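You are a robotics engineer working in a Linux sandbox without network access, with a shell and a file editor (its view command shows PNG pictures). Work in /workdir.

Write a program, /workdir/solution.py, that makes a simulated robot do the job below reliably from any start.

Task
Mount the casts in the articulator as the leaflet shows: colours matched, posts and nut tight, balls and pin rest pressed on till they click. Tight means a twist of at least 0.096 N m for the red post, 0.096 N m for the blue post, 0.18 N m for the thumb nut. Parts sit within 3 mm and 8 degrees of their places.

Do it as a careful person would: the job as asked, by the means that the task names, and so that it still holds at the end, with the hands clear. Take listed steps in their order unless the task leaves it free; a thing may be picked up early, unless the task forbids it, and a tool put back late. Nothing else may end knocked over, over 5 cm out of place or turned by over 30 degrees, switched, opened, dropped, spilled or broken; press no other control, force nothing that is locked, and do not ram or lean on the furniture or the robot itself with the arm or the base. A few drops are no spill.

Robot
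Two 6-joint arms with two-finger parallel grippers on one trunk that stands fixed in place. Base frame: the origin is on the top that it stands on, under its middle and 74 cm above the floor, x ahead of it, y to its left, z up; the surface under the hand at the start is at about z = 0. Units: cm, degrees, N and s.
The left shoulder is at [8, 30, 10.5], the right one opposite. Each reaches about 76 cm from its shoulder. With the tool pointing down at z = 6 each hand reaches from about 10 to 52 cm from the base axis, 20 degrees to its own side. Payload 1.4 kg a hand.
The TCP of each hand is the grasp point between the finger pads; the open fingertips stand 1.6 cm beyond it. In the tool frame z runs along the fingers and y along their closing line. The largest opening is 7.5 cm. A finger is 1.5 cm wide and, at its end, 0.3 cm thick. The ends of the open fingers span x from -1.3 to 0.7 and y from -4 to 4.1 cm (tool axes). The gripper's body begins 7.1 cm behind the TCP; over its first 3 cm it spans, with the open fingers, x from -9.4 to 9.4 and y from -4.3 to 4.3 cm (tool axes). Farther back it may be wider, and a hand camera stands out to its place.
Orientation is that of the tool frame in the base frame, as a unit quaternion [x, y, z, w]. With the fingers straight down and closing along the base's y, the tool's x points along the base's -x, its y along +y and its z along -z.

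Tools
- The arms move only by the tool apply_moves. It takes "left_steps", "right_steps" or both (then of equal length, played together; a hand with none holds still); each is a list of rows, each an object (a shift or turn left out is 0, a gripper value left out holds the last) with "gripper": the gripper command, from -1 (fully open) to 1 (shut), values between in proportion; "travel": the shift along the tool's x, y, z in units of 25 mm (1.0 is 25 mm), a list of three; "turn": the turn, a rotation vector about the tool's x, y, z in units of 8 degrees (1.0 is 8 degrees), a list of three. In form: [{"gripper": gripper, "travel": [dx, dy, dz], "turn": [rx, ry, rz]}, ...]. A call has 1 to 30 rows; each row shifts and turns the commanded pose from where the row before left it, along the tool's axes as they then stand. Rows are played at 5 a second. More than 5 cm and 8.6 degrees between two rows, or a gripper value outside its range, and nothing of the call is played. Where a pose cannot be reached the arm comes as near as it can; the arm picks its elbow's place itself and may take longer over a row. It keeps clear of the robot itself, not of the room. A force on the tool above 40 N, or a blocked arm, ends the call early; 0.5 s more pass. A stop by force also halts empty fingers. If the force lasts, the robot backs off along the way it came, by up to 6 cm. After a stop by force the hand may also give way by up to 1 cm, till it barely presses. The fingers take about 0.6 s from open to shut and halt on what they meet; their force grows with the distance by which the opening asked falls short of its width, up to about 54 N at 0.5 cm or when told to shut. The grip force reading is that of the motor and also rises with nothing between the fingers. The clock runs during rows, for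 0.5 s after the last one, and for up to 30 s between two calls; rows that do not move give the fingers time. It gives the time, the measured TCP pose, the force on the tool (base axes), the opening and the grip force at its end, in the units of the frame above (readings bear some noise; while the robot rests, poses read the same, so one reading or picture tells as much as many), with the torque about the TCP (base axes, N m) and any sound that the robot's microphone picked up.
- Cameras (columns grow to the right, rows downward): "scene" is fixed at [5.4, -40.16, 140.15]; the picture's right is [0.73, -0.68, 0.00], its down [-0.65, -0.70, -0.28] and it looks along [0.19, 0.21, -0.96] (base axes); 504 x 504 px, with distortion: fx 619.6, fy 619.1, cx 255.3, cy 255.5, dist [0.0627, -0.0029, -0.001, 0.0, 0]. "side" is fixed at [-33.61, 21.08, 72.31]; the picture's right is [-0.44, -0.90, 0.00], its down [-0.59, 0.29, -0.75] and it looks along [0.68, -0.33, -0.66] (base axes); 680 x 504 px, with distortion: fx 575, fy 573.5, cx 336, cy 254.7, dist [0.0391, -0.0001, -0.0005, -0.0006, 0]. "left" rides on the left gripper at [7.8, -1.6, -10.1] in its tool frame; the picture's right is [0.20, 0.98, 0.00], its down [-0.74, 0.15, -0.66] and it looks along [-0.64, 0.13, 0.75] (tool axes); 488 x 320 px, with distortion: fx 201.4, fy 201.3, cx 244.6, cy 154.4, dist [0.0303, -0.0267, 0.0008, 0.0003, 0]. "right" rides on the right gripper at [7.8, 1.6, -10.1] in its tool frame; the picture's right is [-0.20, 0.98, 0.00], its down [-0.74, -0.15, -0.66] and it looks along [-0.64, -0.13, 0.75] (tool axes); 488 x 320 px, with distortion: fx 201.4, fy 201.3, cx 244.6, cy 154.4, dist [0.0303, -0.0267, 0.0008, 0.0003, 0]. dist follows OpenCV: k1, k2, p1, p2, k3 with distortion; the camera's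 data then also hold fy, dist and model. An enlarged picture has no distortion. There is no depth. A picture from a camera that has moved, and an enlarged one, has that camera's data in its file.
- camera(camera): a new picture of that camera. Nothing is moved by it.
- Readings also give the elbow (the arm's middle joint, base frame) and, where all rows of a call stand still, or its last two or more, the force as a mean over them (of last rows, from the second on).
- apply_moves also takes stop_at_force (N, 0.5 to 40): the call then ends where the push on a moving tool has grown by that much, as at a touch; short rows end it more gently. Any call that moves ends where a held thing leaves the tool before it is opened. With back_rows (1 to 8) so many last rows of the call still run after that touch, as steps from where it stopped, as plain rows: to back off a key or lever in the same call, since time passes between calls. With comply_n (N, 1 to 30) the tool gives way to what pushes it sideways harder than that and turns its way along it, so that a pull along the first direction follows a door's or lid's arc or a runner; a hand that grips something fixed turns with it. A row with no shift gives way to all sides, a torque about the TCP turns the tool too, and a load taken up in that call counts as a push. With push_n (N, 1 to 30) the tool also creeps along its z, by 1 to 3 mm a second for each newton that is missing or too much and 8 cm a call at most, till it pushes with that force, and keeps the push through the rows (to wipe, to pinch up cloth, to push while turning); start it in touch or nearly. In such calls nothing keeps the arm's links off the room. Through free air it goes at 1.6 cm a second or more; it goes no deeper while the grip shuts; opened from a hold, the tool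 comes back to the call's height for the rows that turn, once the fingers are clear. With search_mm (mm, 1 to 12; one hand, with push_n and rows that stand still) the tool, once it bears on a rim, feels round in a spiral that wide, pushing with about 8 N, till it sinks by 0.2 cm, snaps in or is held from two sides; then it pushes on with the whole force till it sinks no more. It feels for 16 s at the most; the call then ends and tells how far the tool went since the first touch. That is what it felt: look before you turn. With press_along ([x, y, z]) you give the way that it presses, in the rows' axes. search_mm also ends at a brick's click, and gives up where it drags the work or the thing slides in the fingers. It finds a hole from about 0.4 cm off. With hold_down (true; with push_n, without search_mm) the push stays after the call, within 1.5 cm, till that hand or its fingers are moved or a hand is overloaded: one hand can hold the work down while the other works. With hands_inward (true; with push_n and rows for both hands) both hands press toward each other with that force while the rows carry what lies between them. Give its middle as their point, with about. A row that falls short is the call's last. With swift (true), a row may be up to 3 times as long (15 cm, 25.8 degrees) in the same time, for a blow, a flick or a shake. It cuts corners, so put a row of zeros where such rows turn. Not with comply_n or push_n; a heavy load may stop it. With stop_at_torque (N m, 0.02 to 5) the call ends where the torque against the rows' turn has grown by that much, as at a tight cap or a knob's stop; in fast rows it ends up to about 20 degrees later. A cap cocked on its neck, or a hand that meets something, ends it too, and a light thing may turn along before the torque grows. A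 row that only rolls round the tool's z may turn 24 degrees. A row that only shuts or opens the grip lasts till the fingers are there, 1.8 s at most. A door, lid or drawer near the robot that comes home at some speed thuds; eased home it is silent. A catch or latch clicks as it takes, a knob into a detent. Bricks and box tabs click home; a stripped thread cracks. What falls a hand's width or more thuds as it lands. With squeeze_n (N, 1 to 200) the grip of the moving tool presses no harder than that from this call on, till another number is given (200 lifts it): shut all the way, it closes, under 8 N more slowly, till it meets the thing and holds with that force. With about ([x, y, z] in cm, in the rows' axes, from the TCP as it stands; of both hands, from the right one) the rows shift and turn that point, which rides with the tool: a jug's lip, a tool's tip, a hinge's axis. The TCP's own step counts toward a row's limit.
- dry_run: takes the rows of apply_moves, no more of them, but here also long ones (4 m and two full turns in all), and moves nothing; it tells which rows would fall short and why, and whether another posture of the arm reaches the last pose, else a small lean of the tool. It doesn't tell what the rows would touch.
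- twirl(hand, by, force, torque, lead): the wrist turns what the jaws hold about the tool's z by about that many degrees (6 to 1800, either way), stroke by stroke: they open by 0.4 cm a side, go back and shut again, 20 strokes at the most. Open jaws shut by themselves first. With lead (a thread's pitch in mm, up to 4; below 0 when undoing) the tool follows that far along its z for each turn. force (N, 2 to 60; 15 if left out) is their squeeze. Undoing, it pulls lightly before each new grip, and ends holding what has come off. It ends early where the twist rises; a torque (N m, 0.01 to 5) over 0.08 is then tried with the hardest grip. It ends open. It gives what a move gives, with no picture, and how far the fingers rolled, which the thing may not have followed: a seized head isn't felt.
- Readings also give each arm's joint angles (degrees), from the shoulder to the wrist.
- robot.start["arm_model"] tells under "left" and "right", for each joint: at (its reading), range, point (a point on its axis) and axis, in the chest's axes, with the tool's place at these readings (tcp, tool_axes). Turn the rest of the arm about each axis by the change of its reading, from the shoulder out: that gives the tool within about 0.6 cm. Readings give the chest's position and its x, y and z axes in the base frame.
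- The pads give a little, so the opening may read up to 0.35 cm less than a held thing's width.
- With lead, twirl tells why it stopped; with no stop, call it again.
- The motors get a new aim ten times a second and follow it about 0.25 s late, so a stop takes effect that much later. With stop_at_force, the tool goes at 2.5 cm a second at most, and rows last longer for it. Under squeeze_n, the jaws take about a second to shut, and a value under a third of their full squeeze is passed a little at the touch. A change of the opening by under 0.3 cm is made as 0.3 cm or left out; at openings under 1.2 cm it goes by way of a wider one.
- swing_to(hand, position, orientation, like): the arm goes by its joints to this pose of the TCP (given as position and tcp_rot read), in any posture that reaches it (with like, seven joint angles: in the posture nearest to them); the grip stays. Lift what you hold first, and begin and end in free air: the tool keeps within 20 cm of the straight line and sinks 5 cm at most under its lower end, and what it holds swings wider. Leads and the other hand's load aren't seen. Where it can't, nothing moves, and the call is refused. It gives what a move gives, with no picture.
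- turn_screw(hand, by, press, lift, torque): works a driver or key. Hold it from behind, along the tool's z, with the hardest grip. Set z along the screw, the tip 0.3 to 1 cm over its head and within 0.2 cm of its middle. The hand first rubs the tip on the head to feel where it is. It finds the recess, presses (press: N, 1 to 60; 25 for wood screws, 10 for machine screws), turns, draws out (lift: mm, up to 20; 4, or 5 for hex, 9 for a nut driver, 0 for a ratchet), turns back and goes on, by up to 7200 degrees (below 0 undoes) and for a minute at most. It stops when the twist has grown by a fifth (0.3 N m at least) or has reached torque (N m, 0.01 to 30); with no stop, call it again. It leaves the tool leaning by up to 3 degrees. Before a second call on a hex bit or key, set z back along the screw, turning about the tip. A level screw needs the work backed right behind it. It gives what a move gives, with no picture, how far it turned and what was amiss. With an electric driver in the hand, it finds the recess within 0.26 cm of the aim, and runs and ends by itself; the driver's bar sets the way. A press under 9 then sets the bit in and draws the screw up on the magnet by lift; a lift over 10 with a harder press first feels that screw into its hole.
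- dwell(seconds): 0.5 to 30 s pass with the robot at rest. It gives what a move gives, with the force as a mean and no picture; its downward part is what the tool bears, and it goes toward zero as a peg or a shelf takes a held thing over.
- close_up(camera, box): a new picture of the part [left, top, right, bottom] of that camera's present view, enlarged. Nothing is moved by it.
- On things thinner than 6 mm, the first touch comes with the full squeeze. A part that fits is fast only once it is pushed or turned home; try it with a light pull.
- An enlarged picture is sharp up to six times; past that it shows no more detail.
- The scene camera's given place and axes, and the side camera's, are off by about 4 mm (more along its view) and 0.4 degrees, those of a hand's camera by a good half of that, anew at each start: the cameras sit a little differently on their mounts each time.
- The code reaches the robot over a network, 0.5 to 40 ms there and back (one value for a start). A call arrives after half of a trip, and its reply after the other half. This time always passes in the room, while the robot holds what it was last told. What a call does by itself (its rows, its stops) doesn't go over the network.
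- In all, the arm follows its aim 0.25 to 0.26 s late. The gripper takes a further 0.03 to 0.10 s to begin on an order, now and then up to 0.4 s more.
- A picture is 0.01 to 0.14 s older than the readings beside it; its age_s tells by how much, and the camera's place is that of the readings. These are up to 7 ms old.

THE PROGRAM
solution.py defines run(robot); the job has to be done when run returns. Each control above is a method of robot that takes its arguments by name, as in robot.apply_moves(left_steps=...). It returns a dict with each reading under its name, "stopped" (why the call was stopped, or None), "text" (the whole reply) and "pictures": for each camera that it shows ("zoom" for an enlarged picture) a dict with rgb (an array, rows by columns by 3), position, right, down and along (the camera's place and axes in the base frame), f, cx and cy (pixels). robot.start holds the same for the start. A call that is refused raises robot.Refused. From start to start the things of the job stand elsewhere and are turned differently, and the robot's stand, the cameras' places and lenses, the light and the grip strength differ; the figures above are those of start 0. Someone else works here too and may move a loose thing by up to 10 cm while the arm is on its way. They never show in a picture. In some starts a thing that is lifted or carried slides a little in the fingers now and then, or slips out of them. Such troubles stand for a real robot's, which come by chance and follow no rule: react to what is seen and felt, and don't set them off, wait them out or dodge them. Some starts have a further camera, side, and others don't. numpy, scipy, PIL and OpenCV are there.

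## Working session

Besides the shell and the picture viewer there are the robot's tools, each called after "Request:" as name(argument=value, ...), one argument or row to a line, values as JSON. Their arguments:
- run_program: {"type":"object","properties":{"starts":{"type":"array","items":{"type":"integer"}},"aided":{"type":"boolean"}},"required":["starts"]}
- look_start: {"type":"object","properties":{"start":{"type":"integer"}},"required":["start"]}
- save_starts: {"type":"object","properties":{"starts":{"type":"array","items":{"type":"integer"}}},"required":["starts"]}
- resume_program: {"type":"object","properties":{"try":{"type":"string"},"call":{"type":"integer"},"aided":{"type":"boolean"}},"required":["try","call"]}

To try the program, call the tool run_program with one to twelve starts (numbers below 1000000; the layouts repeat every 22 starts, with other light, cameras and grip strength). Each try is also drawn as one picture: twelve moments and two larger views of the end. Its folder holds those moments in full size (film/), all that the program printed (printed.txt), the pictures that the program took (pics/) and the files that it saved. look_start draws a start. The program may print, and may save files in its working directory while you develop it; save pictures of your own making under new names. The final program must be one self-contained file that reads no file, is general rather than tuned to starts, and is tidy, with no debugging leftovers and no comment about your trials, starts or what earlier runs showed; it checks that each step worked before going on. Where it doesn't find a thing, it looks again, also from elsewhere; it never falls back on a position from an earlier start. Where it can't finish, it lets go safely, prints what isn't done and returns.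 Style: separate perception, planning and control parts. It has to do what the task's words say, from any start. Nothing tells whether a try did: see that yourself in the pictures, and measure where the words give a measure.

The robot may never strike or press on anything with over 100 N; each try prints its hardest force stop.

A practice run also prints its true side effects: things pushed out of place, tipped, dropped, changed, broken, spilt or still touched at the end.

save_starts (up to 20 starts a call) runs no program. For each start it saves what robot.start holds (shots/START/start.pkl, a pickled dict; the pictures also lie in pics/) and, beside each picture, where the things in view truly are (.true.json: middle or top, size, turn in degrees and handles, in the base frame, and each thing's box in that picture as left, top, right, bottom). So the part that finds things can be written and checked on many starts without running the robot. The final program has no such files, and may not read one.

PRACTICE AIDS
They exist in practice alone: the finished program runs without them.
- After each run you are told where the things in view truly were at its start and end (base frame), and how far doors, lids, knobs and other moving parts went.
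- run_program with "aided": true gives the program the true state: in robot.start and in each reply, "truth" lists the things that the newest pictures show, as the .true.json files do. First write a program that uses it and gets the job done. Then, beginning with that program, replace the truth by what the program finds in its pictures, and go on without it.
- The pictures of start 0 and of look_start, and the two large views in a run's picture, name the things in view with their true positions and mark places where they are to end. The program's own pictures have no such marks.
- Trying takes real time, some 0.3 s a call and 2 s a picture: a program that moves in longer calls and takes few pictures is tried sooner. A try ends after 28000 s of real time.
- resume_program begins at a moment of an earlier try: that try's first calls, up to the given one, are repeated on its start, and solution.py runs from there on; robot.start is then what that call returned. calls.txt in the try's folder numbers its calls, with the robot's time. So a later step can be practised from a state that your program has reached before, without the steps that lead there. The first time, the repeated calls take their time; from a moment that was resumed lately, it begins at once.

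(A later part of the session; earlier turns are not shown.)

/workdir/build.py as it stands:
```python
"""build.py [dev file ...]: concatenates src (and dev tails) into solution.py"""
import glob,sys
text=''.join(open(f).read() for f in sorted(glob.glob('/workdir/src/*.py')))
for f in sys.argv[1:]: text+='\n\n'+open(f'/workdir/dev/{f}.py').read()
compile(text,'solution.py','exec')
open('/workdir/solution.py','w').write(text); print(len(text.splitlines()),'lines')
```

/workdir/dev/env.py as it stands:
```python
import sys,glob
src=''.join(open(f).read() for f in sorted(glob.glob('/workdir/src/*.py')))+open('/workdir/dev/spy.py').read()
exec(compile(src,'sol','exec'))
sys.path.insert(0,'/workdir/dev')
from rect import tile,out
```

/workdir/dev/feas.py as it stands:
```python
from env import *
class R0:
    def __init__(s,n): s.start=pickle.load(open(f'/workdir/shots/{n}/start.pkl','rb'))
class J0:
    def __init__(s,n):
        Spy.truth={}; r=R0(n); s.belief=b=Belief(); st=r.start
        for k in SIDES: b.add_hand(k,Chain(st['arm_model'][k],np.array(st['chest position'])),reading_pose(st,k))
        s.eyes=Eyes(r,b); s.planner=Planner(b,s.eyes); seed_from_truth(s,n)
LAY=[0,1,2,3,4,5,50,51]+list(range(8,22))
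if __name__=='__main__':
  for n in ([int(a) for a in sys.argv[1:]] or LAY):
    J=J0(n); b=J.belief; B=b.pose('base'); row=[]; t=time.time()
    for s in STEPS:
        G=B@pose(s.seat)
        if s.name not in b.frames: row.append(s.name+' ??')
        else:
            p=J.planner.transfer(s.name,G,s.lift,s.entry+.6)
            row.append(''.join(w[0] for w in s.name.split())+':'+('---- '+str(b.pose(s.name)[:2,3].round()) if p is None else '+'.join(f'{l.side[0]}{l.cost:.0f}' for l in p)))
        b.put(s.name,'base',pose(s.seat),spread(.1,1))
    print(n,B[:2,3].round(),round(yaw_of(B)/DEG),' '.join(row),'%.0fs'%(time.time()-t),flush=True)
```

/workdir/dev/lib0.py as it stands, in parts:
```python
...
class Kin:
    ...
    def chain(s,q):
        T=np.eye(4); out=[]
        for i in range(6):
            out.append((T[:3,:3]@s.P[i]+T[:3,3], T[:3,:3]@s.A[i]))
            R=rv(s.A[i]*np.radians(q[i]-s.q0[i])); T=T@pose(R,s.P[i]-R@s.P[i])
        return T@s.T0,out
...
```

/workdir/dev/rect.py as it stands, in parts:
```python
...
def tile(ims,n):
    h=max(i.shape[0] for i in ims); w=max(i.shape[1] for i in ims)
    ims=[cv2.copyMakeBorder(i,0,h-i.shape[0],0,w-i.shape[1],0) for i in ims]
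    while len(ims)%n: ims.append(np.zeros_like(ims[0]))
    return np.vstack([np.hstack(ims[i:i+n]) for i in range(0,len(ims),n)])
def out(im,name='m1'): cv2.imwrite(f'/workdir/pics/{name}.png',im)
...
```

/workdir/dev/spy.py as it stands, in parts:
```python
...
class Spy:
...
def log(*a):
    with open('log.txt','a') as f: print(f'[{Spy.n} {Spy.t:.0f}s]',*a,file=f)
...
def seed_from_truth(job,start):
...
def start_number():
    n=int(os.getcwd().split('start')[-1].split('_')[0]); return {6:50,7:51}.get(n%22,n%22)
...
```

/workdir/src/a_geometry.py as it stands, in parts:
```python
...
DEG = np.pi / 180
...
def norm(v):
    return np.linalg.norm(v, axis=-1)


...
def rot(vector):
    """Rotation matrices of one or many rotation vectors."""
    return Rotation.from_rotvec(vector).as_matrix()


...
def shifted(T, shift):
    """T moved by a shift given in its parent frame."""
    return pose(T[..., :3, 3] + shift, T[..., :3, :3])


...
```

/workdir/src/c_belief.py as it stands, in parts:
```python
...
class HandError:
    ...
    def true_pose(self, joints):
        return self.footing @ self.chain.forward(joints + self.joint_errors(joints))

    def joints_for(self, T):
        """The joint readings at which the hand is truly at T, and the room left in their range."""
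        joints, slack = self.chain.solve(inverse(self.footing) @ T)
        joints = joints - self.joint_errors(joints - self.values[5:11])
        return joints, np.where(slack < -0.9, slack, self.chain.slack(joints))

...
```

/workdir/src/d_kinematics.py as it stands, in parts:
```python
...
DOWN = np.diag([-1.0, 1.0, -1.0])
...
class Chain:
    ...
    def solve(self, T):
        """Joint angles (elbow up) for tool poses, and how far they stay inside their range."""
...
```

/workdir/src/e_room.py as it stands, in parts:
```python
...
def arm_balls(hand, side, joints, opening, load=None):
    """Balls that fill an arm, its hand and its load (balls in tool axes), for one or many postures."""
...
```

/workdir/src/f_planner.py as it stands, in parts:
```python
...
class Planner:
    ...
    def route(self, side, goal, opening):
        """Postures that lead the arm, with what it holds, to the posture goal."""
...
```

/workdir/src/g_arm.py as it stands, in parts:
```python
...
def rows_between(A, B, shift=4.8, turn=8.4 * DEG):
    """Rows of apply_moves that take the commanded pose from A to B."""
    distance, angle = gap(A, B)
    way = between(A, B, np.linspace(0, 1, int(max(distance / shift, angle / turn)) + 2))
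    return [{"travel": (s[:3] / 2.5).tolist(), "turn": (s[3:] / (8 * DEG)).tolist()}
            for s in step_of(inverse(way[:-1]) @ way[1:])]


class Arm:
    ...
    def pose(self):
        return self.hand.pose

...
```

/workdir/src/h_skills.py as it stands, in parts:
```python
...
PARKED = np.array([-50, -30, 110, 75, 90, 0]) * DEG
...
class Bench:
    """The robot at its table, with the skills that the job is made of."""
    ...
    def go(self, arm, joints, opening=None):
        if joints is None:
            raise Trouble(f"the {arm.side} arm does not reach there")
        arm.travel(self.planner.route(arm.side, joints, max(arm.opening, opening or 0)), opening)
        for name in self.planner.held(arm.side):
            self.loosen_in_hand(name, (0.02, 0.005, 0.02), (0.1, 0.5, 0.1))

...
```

Request:
run_program(
  starts=[0,1,4,5,12,15,20,50],
  aided=true,
)

```text
start 0: the program ran to its end; ended at 26 s after 52 calls; force stops 0; side effects: none; picture: runs/028_start0/film.png
truly, at the start (base frame, cm): articulator base middle [28.4, -14.0, 1.4], turned 133.0 degrees; cross beam middle [20.0, 4.5, 0.5], turned -37.0 degrees; green mounting plate middle [32.3, -31.3, 0.8], turned 88.0 degrees; lower cast middle [43.5, -34.8, 1.9], turned -36.0 degrees; wax bite middle [54.3, -37.9, 0.5], turned 23.0 degrees; upper cast middle [40.5, -20.6, 2.2], turned -38.0 degrees; orange mounting plate middle [50.8, -27.2, 1.5], turned -53.0 degrees; upper arm middle [25.6, 13.9, 0.8], turned 46.0 degrees; incisal pin middle [14.9, -0.8, 7.0], turned -42.0 degrees; red post middle [7.3, 6.1, 5.2], turned -42.0 degrees; red hinge ball middle [36.5, -2.9, 0.9], turned -45.0 degrees; blue post middle [11.2, 2.6, 5.2], turned -42.0 degrees;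 blue hinge ball middle [12.9, 23.7, 0.9], turned 106.0 degrees; pin rest middle [-3.0, -16.5, 0.6], turned -21.0 degrees; thumb nut middle [65.7, -39.3, 0.8], turned 62.0 degrees; wax box middle [26.2, 43.1, 2.0], turned -50.0 degrees
truly, at the end (base frame, cm): articulator base middle [28.4, -14.0, 1.4], turned 133.0 degrees; cross beam middle [20.0, 4.5, 0.5], turned -37.0 degrees; green mounting plate middle [32.3, -31.3, 0.8], turned 88.0 degrees; lower cast middle [43.5, -34.8, 1.9], turned -36.0 degrees; wax bite middle [54.3, -37.9, 0.5], turned 23.0 degrees; upper cast middle [40.5, -20.6, 2.2], turned -38.0 degrees; orange mounting plate middle [50.8, -27.2, 1.5], turned -53.0 degrees; upper arm middle [25.6, 13.9, 0.8], turned 46.0 degrees; incisal pin middle [14.9, -0.8, 7.0], turned -42.0 degrees; red post middle [7.3, 6.1, 5.2], turned -42.0 degrees; red hinge ball middle [36.5, -2.9, 0.9], turned -45.0 degrees; blue post middle [11.2, 2.6, 5.2], turned -42.0 degrees; blue hinge ball middle [12.9, 23.7, 0.9], turned 106.0 degrees; pin rest middle [-3.0, -16.5, 0.6], turned -21.0 degrees; thumb nut middle [65.7, -39.3, 0.8], turned 62.0 degrees; wax box middle [26.2, 43.1, 2.0], turned -50.0 degrees

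start 1: the program ran to its end; ended at 25 s after 52 calls; force stops 0; side effects: none; picture: runs/028_start1/film.png
truly, at the start (base frame, cm): articulator base middle [32.7, -0.8, 1.4], turned 96.0 degrees; cross beam middle [28.2, 21.1, 0.5], turned -78.0 degrees; green mounting plate middle [17.2, -18.0, 0.8], turned -128.0 degrees; lower cast middle [38.6, -48.4, 1.9], turned 138.0 degrees; wax bite middle [50.6, -42.9, 0.5], turned 151.0 degrees; upper cast middle [44.1, -28.0, 2.2], turned -92.0 degrees; orange mounting plate middle [33.4, -38.1, 1.5], turned -140.0 degrees; upper arm middle [46.5, 21.9, 0.8], turned -41.0 degrees; incisal pin middle [15.8, 11.7, 7.0], turned -108.0 degrees; red post middle [19.1, 21.5, 5.2], turned -108.0 degrees; red hinge ball middle [36.5, -22.6, 0.9], turned -3.0 degrees; blue post middle [17.4, 16.5, 5.2], turned -108.0 degrees; blue hinge ball middle [22.1, 42.6, 0.9], turned 128.0 degrees; pin rest middle [45.5, 7.5, 0.6], turned -103.0 degrees; thumb nut middle [41.1, -20.3, 0.8], turned -77.0 degrees; leaflet middle [58.4, -11.0, 13.3], turned -90.0 degrees
truly, at the end (base frame, cm): articulator base middle [32.7, -0.8, 1.4], turned 96.0 degrees; cross beam middle [28.2, 21.1, 0.5], turned -78.0 degrees; green mounting plate middle [17.2, -18.0, 0.8], turned -128.0 degrees; lower cast middle [38.6, -48.4, 1.9], turned 138.0 degrees; wax bite middle [50.6, -42.9, 0.5], turned 151.0 degrees; upper cast middle [44.1, -28.0, 2.2], turned -92.0 degrees; orange mounting plate middle [33.4, -38.1, 1.5], turned -140.0 degrees; upper arm middle [46.5, 21.9, 0.8], turned -41.0 degrees; incisal pin middle [15.8, 11.7, 7.0], turned -108.0 degrees; red post middle [19.1, 21.5, 5.2], turned -108.0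 degrees; red hinge ball middle [36.5, -22.6, 0.9], turned -3.0 degrees; blue post middle [17.4, 16.5, 5.2], turned -108.0 degrees; blue hinge ball middle [22.1, 42.6, 0.9], turned 128.0 degrees; pin rest middle [45.5, 7.5, 0.6], turned -103.0 degrees; thumb nut middle [41.1, -20.3, 0.8], turned -77.0 degrees; parts board middle [17.4, 16.5, 2.1], turned -108.0 degrees

start 4: the program ran to its end; ended at 26 s after 52 calls; force stops 0; side effects: none; picture: runs/028_start4/film.png
truly, at the start (base frame, cm): articulator base middle [26.9, 25.1, 1.4], turned 176.0 degrees; cross beam middle [52.4, 31.1, 0.5], turned -120.0 degrees; green mounting plate middle [18.0, 10.0, 0.8], turned 153.0 degrees; lower cast middle [5.8, 11.2, 1.9], turned -161.0 degrees; wax bite middle [3.0, -10.0, 0.5], turned -120.0 degrees; upper cast middle [17.1, -4.3, 2.2], turned 130.0 degrees; orange mounting plate middle [34.4, 8.4, 1.5], turned 125.0 degrees; upper arm middle [61.5, 22.7, 0.8], turned 135.0 degrees; incisal pin middle [42.7, 38.3, 7.0], turned -146.0 degrees; red post middle [51.2, 44.0, 5.2], turned -146.0 degrees; red hinge ball middle [27.7, -1.9, 0.9], turned -95.0 degrees; blue post middle [46.9, 41.1, 5.2], turned -146.0 degrees; blue hinge ball middle [66.2, 48.3, 0.9], turned 67.0 degrees; pin rest middle [43.4, 49.9, 0.6], turned -141.0 degrees; thumb nut middle [24.0, -10.5, 0.8], turned 17.0 degrees; putty base tub middle [21.9, -37.5, 3.8], turned -125.0 degrees
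truly, at the end (base frame, cm): articulator base middle [26.9, 25.1, 1.4], turned 176.0 degrees; cross beam middle [52.4, 31.1, 0.5], turned -120.0 degrees; green mounting plate middle [18.0, 10.0, 0.8], turned 153.0 degrees; lower cast middle [5.8, 11.2, 1.9], turned -161.0 degrees; wax bite middle [3.0, -10.0, 0.5], turned -120.0 degrees; upper cast middle [17.1, -4.3, 2.2], turned 130.0 degrees; orange mounting plate middle [34.4, 8.4, 1.5], turned 125.0 degrees; upper arm middle [61.5, 22.7, 0.8], turned 135.0 degrees; incisal pin middle [42.7, 38.3, 7.0], turned -146.0 degrees; red post middle [51.2, 44.0, 5.2], turned -146.0 degrees; red hinge ball middle [27.7, -1.9, 0.9], turned -95.0 degrees; blue post middle [46.9, 41.1, 5.2], turned -146.0 degrees; blue hinge ball middle [66.2, 48.3, 0.9], turned 67.0 degrees; pin rest middle [43.4, 49.9, 0.6], turned -141.0 degrees; thumb nut middle [24.0, -10.5, 0.8], turned 17.0 degrees; putty base tub middle [21.9, -37.5, 3.8], turned -125.0 degrees

start 5: the program ran to its end; ended at 27 s after 52 calls; force stops 0; side effects: none; picture: runs/028_start5/film.png
truly, at the start (base frame, cm): articulator base middle [24.0, 13.1, 1.4], turned -169.0 degrees; cross beam middle [46.6, 25.9, 0.5], turned -120.0 degrees; green mounting plate middle [11.3, 0.9, 0.8], turned -116.0 degrees; lower cast middle [8.1, -8.5, 1.9], turned -129.0 degrees; wax bite middle [22.2, -31.8, 0.5], turned -152.0 degrees; upper cast middle [17.9, -14.5, 2.2], turned -108.0 degrees; orange mounting plate middle [27.6, -7.9, 1.5], turned -69.0 degrees; upper arm middle [67.0, 22.7, 0.8], turned -166.0 degrees; incisal pin middle [34.2, 24.5, 7.0], turned -124.0 degrees; red post middle [40.0, 33.0, 5.2], turned -124.0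 degrees; red hinge ball middle [0.6, -15.1, 0.9], turned -180.0 degrees; blue post middle [37.1, 28.6, 5.2], turned -124.0 degrees; blue hinge ball middle [28.0, 30.5, 0.9], turned -111.0 degrees; pin rest middle [36.5, 43.1, 0.6], turned 10.0 degrees; thumb nut middle [41.2, 4.2, 0.8], turned 50.0 degrees; parts board middle [37.1, 28.6, 2.1], turned -124.0 degrees
truly, at the end (base frame, cm): articulator base middle [24.0, 13.1, 1.4], turned -169.0 degrees; cross beam middle [46.6, 25.9, 0.5], turned -120.0 degrees; green mounting plate middle [11.3, 0.9, 0.8], turned -116.0 degrees; lower cast middle [8.1, -8.5, 1.9], turned -129.0 degrees; wax bite middle [22.2, -31.8, 0.5], turned -152.0 degrees; upper cast middle [17.9, -14.5, 2.2], turned -108.0 degrees; orange mounting plate middle [27.6, -7.9, 1.5], turned -69.0 degrees; upper arm middle [67.0, 22.7, 0.8], turned -166.0 degrees; incisal pin middle [34.2, 24.5, 7.0], turned -124.0 degrees; red post middle [40.0, 33.0, 5.2], turned -124.0 degrees; red hinge ball middle [0.6, -15.1, 0.9], turned -180.0 degrees; blue post middle [37.1, 28.6, 5.2], turned -124.0 degrees; blue hinge ball middle [28.0, 30.5, 0.9], turned -111.0 degrees; pin rest middle [36.5, 43.1, 0.6], turned 10.0 degrees; thumb nut middle [41.2, 4.2, 0.8], turned 50.0 degrees; putty base tub middle [18.4, -48.1, 3.8], turned -125.0 degrees

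start 12: the program ran to its end; ended at 25 s after 52 calls; force stops 0; side effects: none; picture: runs/028_start12/film.png
truly, at the start (base frame, cm): articulator base middle [30.5, 7.8, 1.4], turned -96.0 degrees; cross beam middle [34.9, 27.8, 0.5], turned -86.0 degrees; green mounting plate middle [24.7, -8.4, 0.8], turned 9.0 degrees; lower cast middle [40.5, -35.8, 1.9], turned -60.0 degrees; wax bite middle [37.6, -16.2, 0.5], turned -155.0 degrees; upper cast middle [43.7, -6.2, 2.2], turned 97.0 degrees; orange mounting plate middle [10.9, -4.0, 1.5], turned -86.0 degrees; upper arm middle [46.4, 30.5, 0.8], turned 179.0 degrees; incisal pin middle [22.3, 27.2, 7.0], turned -95.0 degrees; red post middle [23.2, 37.4, 5.2], turned -95.0 degrees; red hinge ball middle [35.3, -7.3, 0.9], turned -155.0 degrees; blue post middle [22.8, 32.2, 5.2], turned -95.0 degrees; blue hinge ball middle [9.0, 10.9, 0.9], turned 26.0 degrees; pin rest middle [41.1, 47.6, 0.6], turned 31.0 degrees; thumb nut middle [29.1, -21.2, 0.8], turned -109.0 degrees; parts board middle [22.8, 32.2, 2.1], turned -95.0 degrees
truly, at the end (base frame, cm): articulator base middle [30.5, 7.8, 1.4], turned -96.0 degrees; cross beam middle [34.9, 27.8, 0.5], turned -86.0 degrees; green mounting plate middle [24.7, -8.4, 0.8], turned 9.0 degrees; lower cast middle [40.5, -35.8, 1.9], turned -60.0 degrees; wax bite middle [37.6, -16.2, 0.5], turned -155.0 degrees; upper cast middle [43.7, -6.2, 2.2], turned 97.0 degrees; orange mounting plate middle [10.9, -4.0, 1.5], turned -86.0 degrees; upper arm middle [46.4, 30.5, 0.8], turned 179.0 degrees; incisal pin middle [22.3, 27.2, 7.0], turned -95.0 degrees; red post middle [23.2, 37.4, 5.2], turned -95.0 degrees; red hinge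 ball middle [35.3, -7.3, 0.9], turned -155.0 degrees; blue post middle [22.8, 32.2, 5.2], turned -95.0 degrees; blue hinge ball middle [9.0, 10.9, 0.9], turned 26.0 degrees; pin rest middle [41.1, 47.6, 0.6], turned 31.0 degrees; thumb nut middle [29.1, -21.2, 0.8], turned -109.0 degrees; parts board middle [22.8, 32.2, 2.1], turned -95.0 degrees

start 15: the program ran to its end; ended at 25 s after 52 calls; force stops 0; side effects: none; picture: runs/028_start15/film.png
truly, at the start (base frame, cm): articulator base middle [36.2, 14.3, 1.4], turned 122.0 degrees; cross beam middle [55.4, 29.2, 0.5], turned -151.0 degrees; green mounting plate middle [17.7, 21.9, 0.8], turned -94.0 degrees; lower cast middle [26.3, 33.0, 1.9], turned -31.0 degrees; wax bite middle [15.9, 8.1, 0.5], turned -48.0 degrees; upper cast middle [26.8, 1.5, 2.2], turned -123.0 degrees; orange mounting plate middle [4.8, 8.4, 1.5], turned -139.0 degrees; upper arm middle [73.5, 34.6, 0.8], turned 53.0 degrees; incisal pin middle [44.1, 37.1, 7.0], turned -109.0 degrees; red post middle [47.5, 46.7, 5.2], turned -109.0 degrees; red hinge ball middle [24.3, -7.5, 0.9], turned 178.0 degrees; blue post middle [45.8, 41.8, 5.2], turned -109.0 degrees; blue hinge ball middle [62.7, 41.5, 0.9], turned -35.0 degrees; pin rest middle [63.6, 18.1, 0.6], turned 104.0 degrees; thumb nut middle [23.7, -22.5, 0.8], turned -60.0 degrees; putty base tub middle [21.9, -37.5, 3.8], turned -125.0 degrees
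truly, at the end (base frame, cm): articulator base middle [36.2, 14.3, 1.4], turned 122.0 degrees; cross beam middle [55.4, 29.2, 0.5], turned -151.0 degrees; green mounting plate middle [17.7, 21.9, 0.8], turned -94.0 degrees; lower cast middle [26.3, 33.0, 1.9], turned -31.0 degrees; wax bite middle [15.9, 8.1, 0.5], turned -48.0 degrees; upper cast middle [26.8, 1.5, 2.2], turned -123.0 degrees; orange mounting plate middle [4.8, 8.4, 1.5], turned -139.0 degrees; upper arm middle [73.5, 34.6, 0.8], turned 53.0 degrees; incisal pin middle [44.1, 37.1, 7.0], turned -109.0 degrees; red post middle [47.5, 46.7, 5.2], turned -109.0 degrees; red hinge ball middle [24.3, -7.5, 0.9], turned 178.0 degrees; blue post middle [45.8, 41.8, 5.2], turned -109.0 degrees; blue hinge ball middle [62.7, 41.5, 0.9], turned -35.0 degrees; pin rest middle [63.6, 18.1, 0.6], turned 104.0 degrees; thumb nut middle [23.7, -22.5, 0.8], turned -60.0 degrees; putty base tub middle [21.9, -37.5, 3.8], turned -125.0 degrees

start 20: the program ran to its end; ended at 26 s after 52 calls; force stops 0; side effects: none; picture: runs/028_start20/film.png
truly, at the start (base frame, cm): articulator base middle [33.5, 9.1, 1.4], turned -59.0 degrees; cross beam middle [47.9, 24.5, 0.5], turned -130.0 degrees; green mounting plate middle [15.7, 17.2, 0.8], turned 171.0 degrees; lower cast middle [8.1, 8.4, 1.9], turned -179.0 degrees; wax bite middle [2.1, -17.2, 0.5], turned 90.0 degrees; upper cast middle [24.6, -4.3, 2.2], turned -124.0 degrees; orange mounting plate middle [9.0, -6.7, 1.5], turned -162.0 degrees; upper arm middle [57.8, 18.7, 0.8], turned -40.0 degrees; incisal pin middle [38.5, 32.9, 7.0], turned -156.0 degrees; red post middle [47.9, 37.0, 5.2], turned -156.0 degrees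; red hinge ball middle [26.2, -18.2, 0.9], turned 106.0 degrees; blue post middle [43.1, 34.9, 5.2], turned -156.0 degrees; blue hinge ball middle [48.3, 5.6, 0.9], turned 55.0 degrees; pin rest middle [22.9, 21.3, 0.6], turned 169.0 degrees; thumb nut middle [21.5, -26.8, 0.8], turned 61.0 degrees; parts board middle [43.1, 34.9, 2.1], turned -156.0 degrees
truly, at the end (base frame, cm): articulator base middle [33.5, 9.1, 1.4], turned -59.0 degrees; cross beam middle [47.9, 24.5, 0.5], turned -130.0 degrees; green mounting plate middle [15.7, 17.2, 0.8], turned 171.0 degrees; lower cast middle [8.1, 8.4, 1.9], turned -179.0 degrees; wax bite middle [2.1, -17.2, 0.5], turned 90.0 degrees; upper cast middle [24.6, -4.3, 2.2], turned -124.0 degrees; orange mounting plate middle [9.0, -6.7, 1.5], turned -162.0 degrees; upper arm middle [57.8, 18.7, 0.8], turned -40.0 degrees; incisal pin middle [38.5, 32.9, 7.0], turned -156.0 degrees; red post middle [47.9, 37.0, 5.2], turned -156.0 degrees; red hinge ball middle [26.2, -18.2, 0.9], turned 106.0 degrees; blue post middle [43.1, 34.9, 5.2], turned -156.0 degrees; blue hinge ball middle [48.3, 5.6, 0.9], turned 55.0 degrees; pin rest middle [22.9, 21.3, 0.6], turned 169.0 degrees; thumb nut middle [21.5, -26.8, 0.8], turned 61.0 degrees; putty base tub middle [21.9, -44.5, 3.8], turned -125.0 degrees

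start 50: the program crashed; ended at 7 s after 5 calls; force stops 0; side effects: none; picture: runs/028_start50/film.png
truly, at the start (base frame, cm): articulator base middle [34.2, 21.6, 1.4], turned -139.0 degrees; cross beam middle [47.7, 32.8, 0.5], turned -128.0 degrees; green mounting plate middle [23.6, 34.1, 0.8], turned 101.0 degrees; lower cast middle [15.2, 15.4, 1.9], turned -138.0 degrees; wax bite middle [12.0, -13.6, 0.5], turned -119.0 degrees; upper cast middle [24.0, 12.3, 2.2], turned 69.0 degrees; orange mounting plate middle [23.7, -8.2, 1.5], turned 23.0 degrees; upper arm middle [61.2, 46.0, 0.8], turned -60.0 degrees; incisal pin middle [39.9, 34.3, 7.0], turned -135.0 degrees; red post middle [47.2, 41.5, 5.2], turned -135.0 degrees; red hinge ball middle [37.7, 7.1, 0.9], turned -96.0 degrees; blue post middle [43.5, 37.8, 5.2], turned -135.0 degrees; blue hinge ball middle [47.7, 18.0, 0.9], turned 66.0 degrees; pin rest middle [28.9, 45.7, 0.6], turned -169.0 degrees; thumb nut middle [12.2, -2.7, 0.8], turned -90.0 degrees; putty base tub middle [21.9, -37.5, 3.8], turned -125.0 degrees
truly, at the end (base frame, cm): articulator base middle [34.2, 21.6, 1.4], turned -139.0 degrees; cross beam middle [47.7, 32.8, 0.5], turned -128.0 degrees; green mounting plate middle [23.6, 34.1, 0.8], turned 101.0 degrees; lower cast middle [15.2, 15.4, 1.9], turned -138.0 degrees; wax bite middle [12.0, -13.6, 0.5], turned -119.0 degrees; upper cast middle [24.0, 12.3, 2.2], turned 69.0 degrees; orange mounting plate middle [23.7, -8.2, 1.5], turned 23.0 degrees; upper arm middle [61.2, 46.0, 0.8], turned -60.0 degrees; incisal pin middle [39.9, 34.3, 7.0], turned -135.0 degrees; red post middle [47.2, 41.5, 5.2], turned -135.0 degrees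; red hinge ball middle [37.7, 7.1, 0.9], turned -96.0 degrees; blue post middle [43.5, 37.8, 5.2], turned -135.0 degrees; blue hinge ball middle [47.7, 18.0, 0.9], turned 66.0 degrees; pin rest middle [28.9, 45.7, 0.6], turned -169.0 degrees; thumb nut middle [12.2, -2.7, 0.8], turned -90.0 degrees; putty base tub middle [21.9, -37.5, 3.8], turned -125.0 degrees
Traceback (most recent call last):
  File "solution.py", line 2017, in run
    for a in J.arms.values(): J.park(a)
                              ~~~~~~^^^
  File "solution.py", line 1685, in park
    self.go(arm, PARKED)
    ~~~~~~~^^^^^^^^^^^^^
  File "solution.py", line 1679, in go
    arm.travel(self.planner.route(arm.side, joints, max(arm.opening, opening or 0)), opening)
    ~~~~~~~~~~^^^^^^^^^^^^^^^^^^^^^^^^^^^^^^^^^^^^^^^^^^^^^^^^^^^^^^^^^^^^^^^^^^^^^^^^^^^^^^^
  File "solution.py", line 1606, in travel
    raise Trouble(f"the {self.side} arm was stopped on its way: {self.reading['stopped']}")
sol.Trouble: the right arm was stopped on its way: stopped in row 10 (right hand): the arm was blocked; the commanded pose is now the measured one
```

```bash
cd /workdir; ls -la --time-style=full-iso runs/0{28,29,30,31,32,33,34,35}*/data.pkl | cut -c24-; cat runs/0{28,29,30,31,32,33,34,35}*/log.txt 2>/dev/null | cut -c1-150
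```

```text
t 33611372 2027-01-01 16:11:28.854282000 +0000 runs/028_start0/data.pkl
t 33611534 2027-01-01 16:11:23.046281755 +0000 runs/028_start1/data.pkl
t 33611239 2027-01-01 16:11:22.630281737 +0000 runs/028_start12/data.pkl
t 33611422 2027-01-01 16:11:30.774282081 +0000 runs/028_start15/data.pkl
t 33611449 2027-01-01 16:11:09.902281200 +0000 runs/028_start20/data.pkl
t 33611390 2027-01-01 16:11:06.858281072 +0000 runs/028_start4/data.pkl
t 33611445 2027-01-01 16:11:06.354281051 +0000 runs/028_start5/data.pkl
[5 7s]     > apply_moves {'stopped': 'stopped in row 10 (right hand): the arm was blocked; the commanded pose is now the measured one', 'the right forls: cannot access 'runs/029*/data.pkl': No such file or directory
ls: cannot access 'runs/030*/data.pkl': No such file or directory
ls: cannot access 'runs/031*/data.pkl': No such file or directory
ls: cannot access 'runs/032*/data.pkl': No such file or directory
ls: cannot access 'runs/033*/data.pkl': No such file or directory
ls: cannot access 'runs/034*/data.pkl': No such file or directory
ls: cannot access 'runs/035*/data.pkl': No such file or directory
```

```bash
cd /workdir
cat runs/028_start50/log.txt | cut -c1-600; ls runs/028_start50/film; python3 - <<'E'
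import cv2,numpy as np,glob
fs=sorted(glob.glob('/workdir/runs/028_start50/film/*'))
im=cv2.imread('/workdir/runs/028_start50/film.png'); print(im.shape)
a=cv2.imread(fs[-1]); b=cv2.imread(fs[-2]); print(a.shape,b.shape)
cv2.imwrite('/workdir/pics/m1.png',cv2.resize(im,None,fx=.8,fy=.8))
E
```

```text
[5 7s]     > apply_moves {'stopped': 'stopped in row 10 (right hand): the arm was blocked; the commanded pose is now the measured one', 'the right forearm leant on something, up to 16 N': '', 'stops so far': 1, 'stopped in row 10 (right hand)': 'the arm was blocked; the commanded pose is now the measured one'}
00_0s.png
01_0s.png
02_0s.png
03_7s.png
04_7s.png
05_7s.png
06_7s.png
07_7s.png
08_7s.png
09_7s.png
10_7s.png
11_7s.png
(1000, 1280, 3)
(400, 640, 3) (400, 640, 3)
```

View /workdir/pics/m1.png

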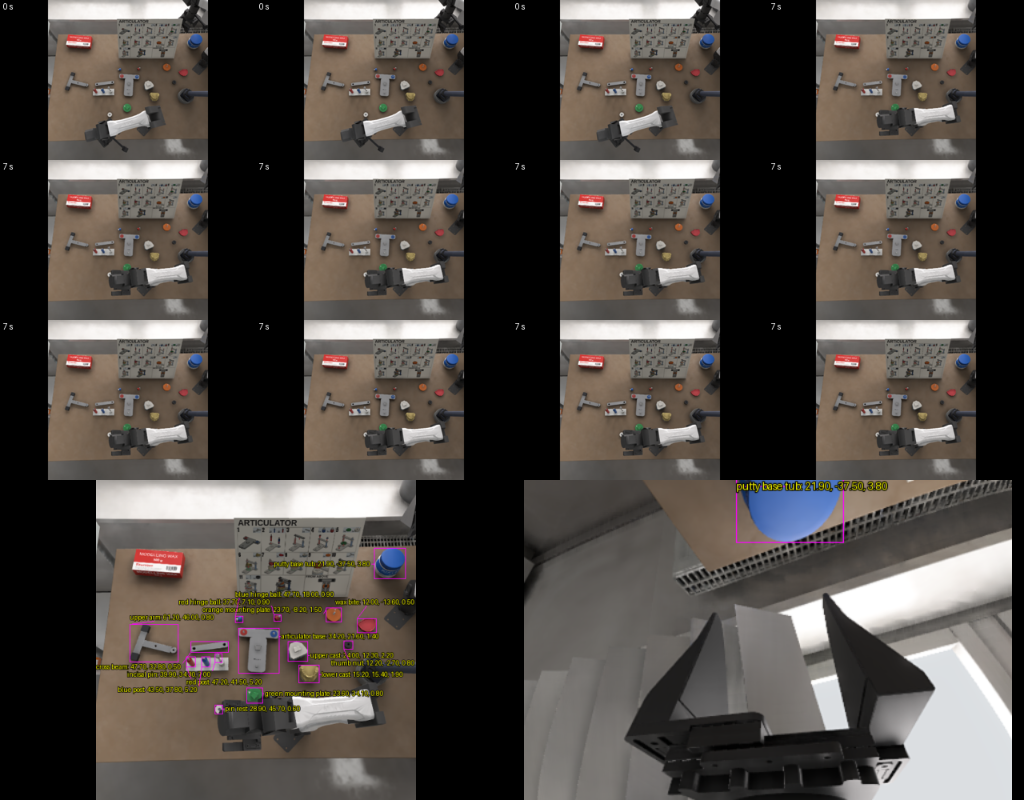

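```bash
cd /workdir && ls shots/50/pics runs/028_start50/pics; cat runs/028_start50/calls.txt; python3 - <<'E'
exec(open('/workdir/dev/env.py').read())
import glob
from feas import J0
J=J0(50); b=J.belief
r=J.planner.route('right',PARKED,7.5); print(r/DEG)
h=b.hands['right']
for f in np.linspace(0,1,6):
    q=r[0]+f*(r[-1]-r[0]); B=arm_balls(h,'right',q,7.5); print(q/DEG,'elbow',B[4,:3],'knee',B[5,:3],'fore end',B[11,:3],'tcp',h.true_pose(q)[:3,3])
ims=[cv2.imread(f) for f in sorted(glob.glob('/workdir/shots/50/pics/*.png')) if 'left' not in f and 'scene' not in f]
ims+=[cv2.imread(f) for n in (15,9) for f in sorted(glob.glob(f'/workdir/shots/{n}/pics/*side.png'))]
out(tile(ims,2))
E
```

```text
runs/028_start50/pics:
000_left.json
000_left.png
000_right.json
000_right.png
000_scene.json
000_scene.png
000_side.json
000_side.png
001_zoom.json
001_zoom.png

shots/50/pics:
000_left.json
000_left.png
000_left.true.json
000_right.json
000_right.png
000_right.true.json
000_scene.json
000_scene.png
000_scene.true.json
000_side.json
000_side.png
000_side.true.json
1 0.0 s close_up
2 0.7 s swing_to
3 3.2 s apply_moves
4 4.0 s swing_to
5 6.6 s apply_moves
[[-15.29   4.1  100.21  76.11  90.24 -15.4 ]
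 [-50.   -30.   110.    75.    90.     0.  ]]
[-15.29   4.1  100.21  76.11  90.24 -15.4 ] elbow [  9.84 -31.06  36.84] knee [ 13.77 -32.14  41.27] fore end [ 34.17 -37.71  36.4 ] tcp [ 29.38 -37.69  12.44]
[-22.23  -2.72 102.17  75.89  90.19 -12.32] elbow [  6.78 -30.33  36.89] knee [ 10.19 -31.73  41.65] fore end [ 30.08 -39.85  38.59] tcp [ 27.33 -39.81  14.33]
[-29.17  -9.54 104.13  75.66  90.14  -9.24] elbow [  4.01 -28.9   36.57] knee [  6.86 -30.5   41.63] fore end [ 25.78 -41.06  40.4 ] tcp [ 25.   -41.49  16.  ]
[-36.12 -16.36 106.08  75.44  90.1   -6.16] elbow [  1.68 -26.87  35.88] knee [  3.97 -28.54  41.19] fore end [ 21.49 -41.32  41.8 ] tcp [ 22.52 -42.7   17.47]
[-43.06 -23.18 108.04  75.22  90.05  -3.08] elbow [ -0.07 -24.35  34.83] knee [  1.66 -25.97  40.37] fore end [ 17.41 -40.68  42.81] tcp [ 19.98 -43.44  18.71]
[-50. -30. 110.  75.  90.   0.] elbow [ -1.15 -21.5   33.44] knee [  0.06 -22.95  39.15] fore end [ 13.74 -39.25  43.42] tcp [ 17.49 -43.73  19.75]
```

View /workdir/pics/m1.png

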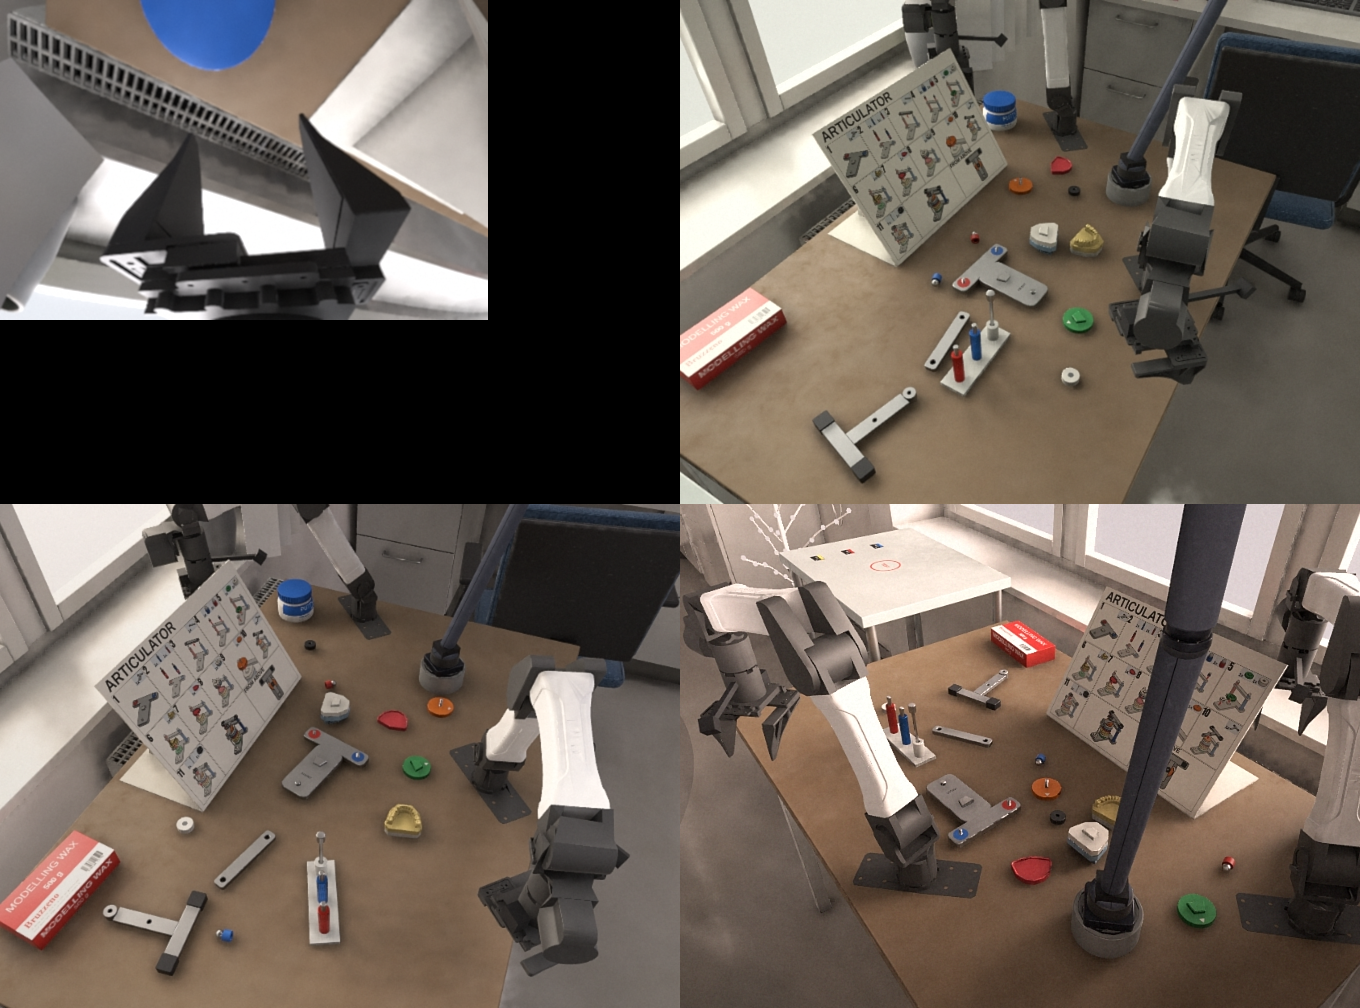

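```bash
cd /workdir && cat > dev/x2.py <<'E'
def run(robot):
    r=robot.start; print(r['right_joint angles'],r['right_elbow'],r['right_position'],r['right_contact_force'])
    def save(c,tag):
        p=robot.camera(camera=c)['pictures'][c]; cv2.imwrite(tag+'.png',p['rgb'][:,:,::-1])
    save('side','a'); save('right','b')
    for k,(p,R) in enumerate((((22,22,38),rot(-100*DEG*Z)@rot(-50*DEG*Y)@DOWN),((28,12,36),rot(-75*DEG*Z)@rot(-45*DEG*Y)@DOWN))):
        try:
            robot.swing_to(hand='left',position=list(p),orientation=Rotation.from_matrix(R).as_quat().tolist()); save('left','cd'[k])
        except robot.Refused as e: print(e)
E
python3 build.py x2
```

```text
1931 lines
```

Request:
resume_program(
  try="028_start50",
  call=5,
)

```text
start 50: the program ran to its end; ended at 7 s after 4 calls; force stops 0; side effects: none; picture: runs/029_start50/film.png
truly, at the start (base frame, cm): articulator base middle [34.2, 21.6, 1.4], turned -139.0 degrees; cross beam middle [47.7, 32.8, 0.5], turned -128.0 degrees; green mounting plate middle [23.6, 34.1, 0.8], turned 101.0 degrees; lower cast middle [15.2, 15.4, 1.9], turned -138.0 degrees; wax bite middle [12.0, -13.6, 0.5], turned -119.0 degrees; upper cast middle [24.0, 12.3, 2.2], turned 69.0 degrees; orange mounting plate middle [23.7, -8.2, 1.5], turned 23.0 degrees; upper arm middle [61.2, 46.0, 0.8], turned -60.0 degrees; incisal pin middle [39.9, 34.3, 7.0], turned -135.0 degrees; red post middle [47.2, 41.5, 5.2], turned -135.0 degrees; red hinge ball middle [37.7, 7.1, 0.9], turned -96.0 degrees; blue post middle [43.5, 37.8, 5.2], turned -135.0 degrees; blue hinge ball middle [47.7, 18.0, 0.9], turned 66.0 degrees; pin rest middle [28.9, 45.7, 0.6], turned -169.0 degrees; thumb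 nut middle [12.2, -2.7, 0.8], turned -90.0 degrees; putty base tub middle [21.9, -37.5, 3.8], turned -125.0 degrees
truly, at the end (base frame, cm): articulator base middle [34.2, 21.6, 1.4], turned -139.0 degrees; cross beam middle [47.7, 32.8, 0.5], turned -128.0 degrees; green mounting plate middle [23.6, 34.1, 0.8], turned 101.0 degrees; lower cast middle [15.2, 15.4, 1.9], turned -138.0 degrees; wax bite middle [12.0, -13.6, 0.5], turned -119.0 degrees; upper cast middle [24.0, 12.3, 2.2], turned 69.0 degrees; orange mounting plate middle [23.7, -8.2, 1.5], turned 23.0 degrees; upper arm middle [61.2, 46.0, 0.8], turned -60.0 degrees; incisal pin middle [39.9, 34.3, 7.0], turned -135.0 degrees; red post middle [47.2, 41.5, 5.2], turned -135.0 degrees; red hinge ball middle [37.7, 7.1, 0.9], turned -96.0 degrees; blue post middle [43.5, 37.8, 5.2], turned -135.0 degrees; blue hinge ball middle [47.7, 18.0, 0.9], turned 66.0 degrees; pin rest middle [28.9, 45.7, 0.6], turned -169.0 degrees; thumb nut middle [12.2, -2.7, 0.8], turned -90.0 degrees; putty base tub middle [21.9, -37.5, 3.8], turned -125.0 degrees
[-47.9, -29.2, 0.0, 110.0, 77.7, 85.8, -1.2] [-1.29, -21.88, 33.5] [18.26, -41.91, 19.47] [0.1, -0.6, -0.1]
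it found no way there; nothing moved
it found no way there; nothing moved
```

```bash
cd /workdir && python3 - <<'E'
exec(open('/workdir/dev/env.py').read())
import glob
out(tile([cv2.imread(f) for f in sorted(glob.glob('/workdir/runs/029*/?.png'))],2))
E
```

```text
(no output)
```

View /workdir/pics/m1.png

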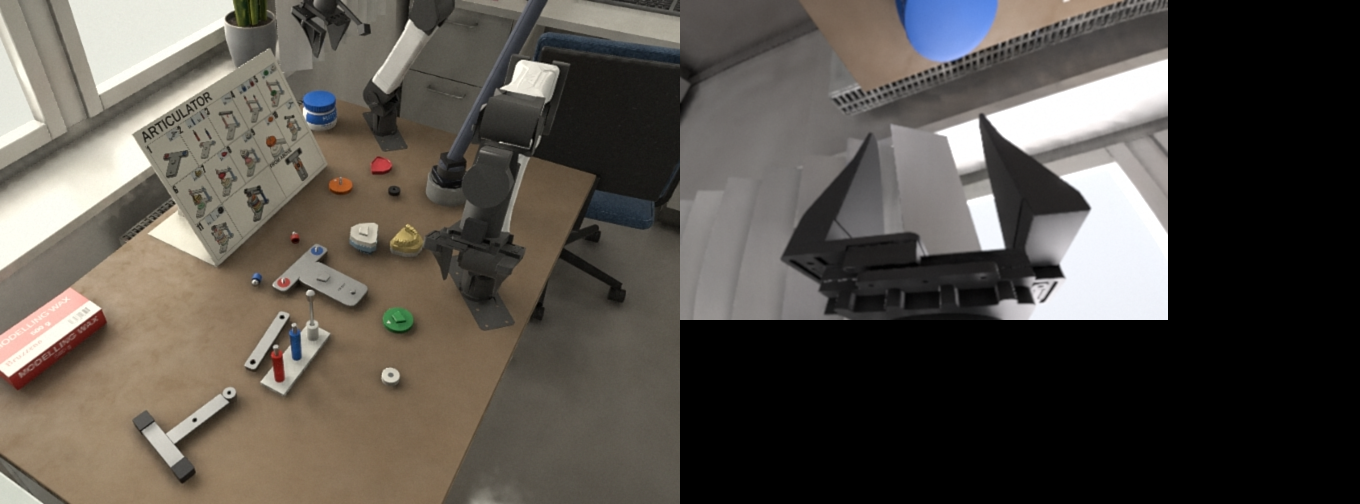

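```bash
cd /workdir
cat > dev/x2.py <<'E'
def run(robot):
    robot=Spy(robot); J=Bench(robot); seed_from_truth(J,start_number())
    R,L=J.arms['right'],J.arms['left']
    J.go(R,np.array([-15,-22,106,75,90,0])*DEG)
    other=arm_balls(R.hand,'right',R.hand.joints,7.5)
    for x,z,yaw,lean in((24,12,0,15),(34,12,-90,15),(14,14,-60,20),(30,18,-140,35),(24,8,-100,10),(8,12,-90,10)):
        T=pose((x,10,z),rot(lean*DEG*-X)@rot(yaw*DEG*Z)@DOWN); q,sl=L.hand.joints_for(T)
        if sl<0: log('skip',x,z,yaw); continue
        try: J.go(L,q)
        except Trouble as e: log(e); continue
        aims=[shifted(L.aim,-1.4*k*Y) for k in range(31)]
        rows=[rows_between(a,b)[0] for a,b in zip(aims,aims[1:])]
        r=robot.r.dry_run(left_steps=rows); log(x,z,yaw,r['text'][:420].replace('\n',' '))
        qs,sl=L.chain.solve(np.array(aims)); B=arm_balls(L.hand,'left',qs,7.5)
        d=(norm(B[:,:,None,:3]-other[:,:3])-B[:,:,None,3]-other[:,3]).min((1,2))
        log('   ',' '.join(f'{k}:{v:.0f}'+'!'*int(s<0) for k,(v,s) in enumerate(zip(d,sl)) if k>8))
E
python3 build.py spy x2
```

```text
2027 lines
```

Request:
run_program(
  starts=[50],
  aided=true,
)

```text
start 50: the program ran to its end; ended at 19 s after 15 calls; force stops 0; side effects: none; picture: runs/030_start50/film.png
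truly, at the start (base frame, cm): articulator base middle [34.2, 21.6, 1.4], turned -139.0 degrees; cross beam middle [47.7, 32.8, 0.5], turned -128.0 degrees; green mounting plate middle [23.6, 34.1, 0.8], turned 101.0 degrees; lower cast middle [15.2, 15.4, 1.9], turned -138.0 degrees; wax bite middle [12.0, -13.6, 0.5], turned -119.0 degrees; upper cast middle [24.0, 12.3, 2.2], turned 69.0 degrees; orange mounting plate middle [23.7, -8.2, 1.5], turned 23.0 degrees; upper arm middle [61.2, 46.0, 0.8], turned -60.0 degrees; incisal pin middle [39.9, 34.3, 7.0], turned -135.0 degrees; red post middle [47.2, 41.5, 5.2], turned -135.0 degrees; red hinge ball middle [37.7, 7.1, 0.9], turned -96.0 degrees; blue post middle [43.5, 37.8, 5.2], turned -135.0 degrees; blue hinge ball middle [47.7, 18.0, 0.9], turned 66.0 degrees; pin rest middle [28.9, 45.7, 0.6], turned -169.0 degrees; thumb nut middle [12.2, -2.7, 0.8], turned -90.0 degrees; putty base tub middle [21.9, -37.5, 3.8], turned -125.0 degrees
truly, at the end (base frame, cm): articulator base middle [34.2, 21.6, 1.4], turned -139.0 degrees; cross beam middle [47.7, 32.8, 0.5], turned -128.0 degrees; green mounting plate middle [23.6, 34.1, 0.8], turned 101.0 degrees; lower cast middle [15.2, 15.4, 1.9], turned -138.0 degrees; wax bite middle [12.0, -13.6, 0.5], turned -119.0 degrees; upper cast middle [24.0, 12.3, 2.2], turned 69.0 degrees; orange mounting plate middle [23.7, -8.2, 1.5], turned 23.0 degrees; upper arm middle [61.2, 46.0, 0.8], turned -60.0 degrees; incisal pin middle [39.9, 34.3, 7.0], turned -135.0 degrees; red post middle [47.2, 41.5, 5.2], turned -135.0 degrees; red hinge ball middle [37.7, 7.1, 0.9], turned -96.0 degrees; blue post middle [43.5, 37.8, 5.2], turned -135.0 degrees; blue hinge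 ball middle [47.7, 18.0, 0.9], turned 66.0 degrees; pin rest middle [28.9, 45.7, 0.6], turned -169.0 degrees; thumb nut middle [12.2, -2.7, 0.8], turned -90.0 degrees; putty base tub middle [21.9, -37.5, 3.8], turned -125.0 degrees
```

```bash
cd /workdir && cut -c1-460 runs/030*/log.txt
```

```text
[4 7s] 24 12 0 left hand would fall short: row 21, 22, 23, 24, 25, 26, 27, 28, 29, 30 (row 21: joint 4 at its end (1 is at the shoulder); short by 1.5 cm and 0.0 degrees; no clear posture reaches the last pose from here)
[4 7s]     9:22 10:21 11:20 12:18 13:17 14:15 15:14 16:13 17:11 18:10 19:9 20:8! 21:7! 22:7! 23:7! 24:6! 25:6! 26:5! 27:4! 28:4! 29:4! 30:3!
[5 10s] 34 12 -90 left hand would fall short: row 14, 15, 16, 17, 18, 19, 20, 21, 22, 23, 24, 25, 26, 27, 28, 29, 30 (row 14: joint 4 at its end (1 is at the shoulder); short by 0.7 cm and 0.0 degrees; no clear posture reaches the last pose from here)
[5 10s]     9:19 10:18 11:17 12:15 13:14 14:13! 15:12! 16:12! 17:11! 18:11! 19:10! 20:10! 21:9! 22:9! 23:8! 24:7! 25:7! 26:6! 27:6! 28:5! 29:5! 30:5!
[6 12s] 14 14 -60 left hand would fall short: row 22, 23, 24, 25, 26, 27, 28, 29, 30 (row 22: joint 4 at its end (1 is at the shoulder); short by 1.3 cm and 0.0 degrees; no clear posture reaches the last pose from here)
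[6 12s]     9:16 10:15 11:14 12:12 13:11 14:10 15:9 16:8 17:7 18:6 19:5 20:4 21:3! 22:3! 23:2! 24:2! 25:2! 26:1! 27:1! 28:1! 29:1! 30:0!
[7 15s] 30 18 -140 left hand would fall short: row 23, 24, 25, 26, 27, 28, 29, 30 (row 23: the arm can't take that pose from this posture; short by 0.9 cm and 0.0 degrees; no clear posture reaches the last pose from here)
[7 15s]     9:21 10:19 11:18 12:17 13:15 14:14 15:12 16:11 17:10 18:8 19:7 20:6 21:5 22:3 23:2! 24:2! 25:1! 26:-0! 27:-1! 28:-1! 29:-1! 30:-1!
[8 17s] 24 8 -100 left hand would fall short: row 19, 20, 21, 22, 23, 24, 25, 26, 27, 28, 29, 30 (row 19: joint 4 at its end (1 is at the shoulder); short by 1.3 cm and 0.0 degrees; no clear posture reaches the last pose from here)
[8 17s]     9:17 10:16 11:14 12:13 13:11 14:10 15:9 16:7 17:6 18:4 19:4! 20:4! 21:3! 22:3! 23:3! 24:3! 25:3! 26:3! 27:3! 28:3! 29:3! 30:3!
[9 19s] 8 12 -90 left hand would fall short: row 19, 20, 21, 22, 23, 24, 25, 26, 27, 28, 29, 30 (row 19: joint 4 at its end (1 is at the shoulder); short by 0.7 cm and 0.0 degrees; no clear posture reaches the last pose from here)
[9 19s]     9:13 10:12 11:11 12:9 13:8 14:7 15:6 16:4 17:3 18:2 19:1! 20:0! 21:-0! 22:-0! 23:-1! 24:-1! 25:-1! 26:-1! 27:-1! 28:-2! 29:-2! 30:-2!
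```

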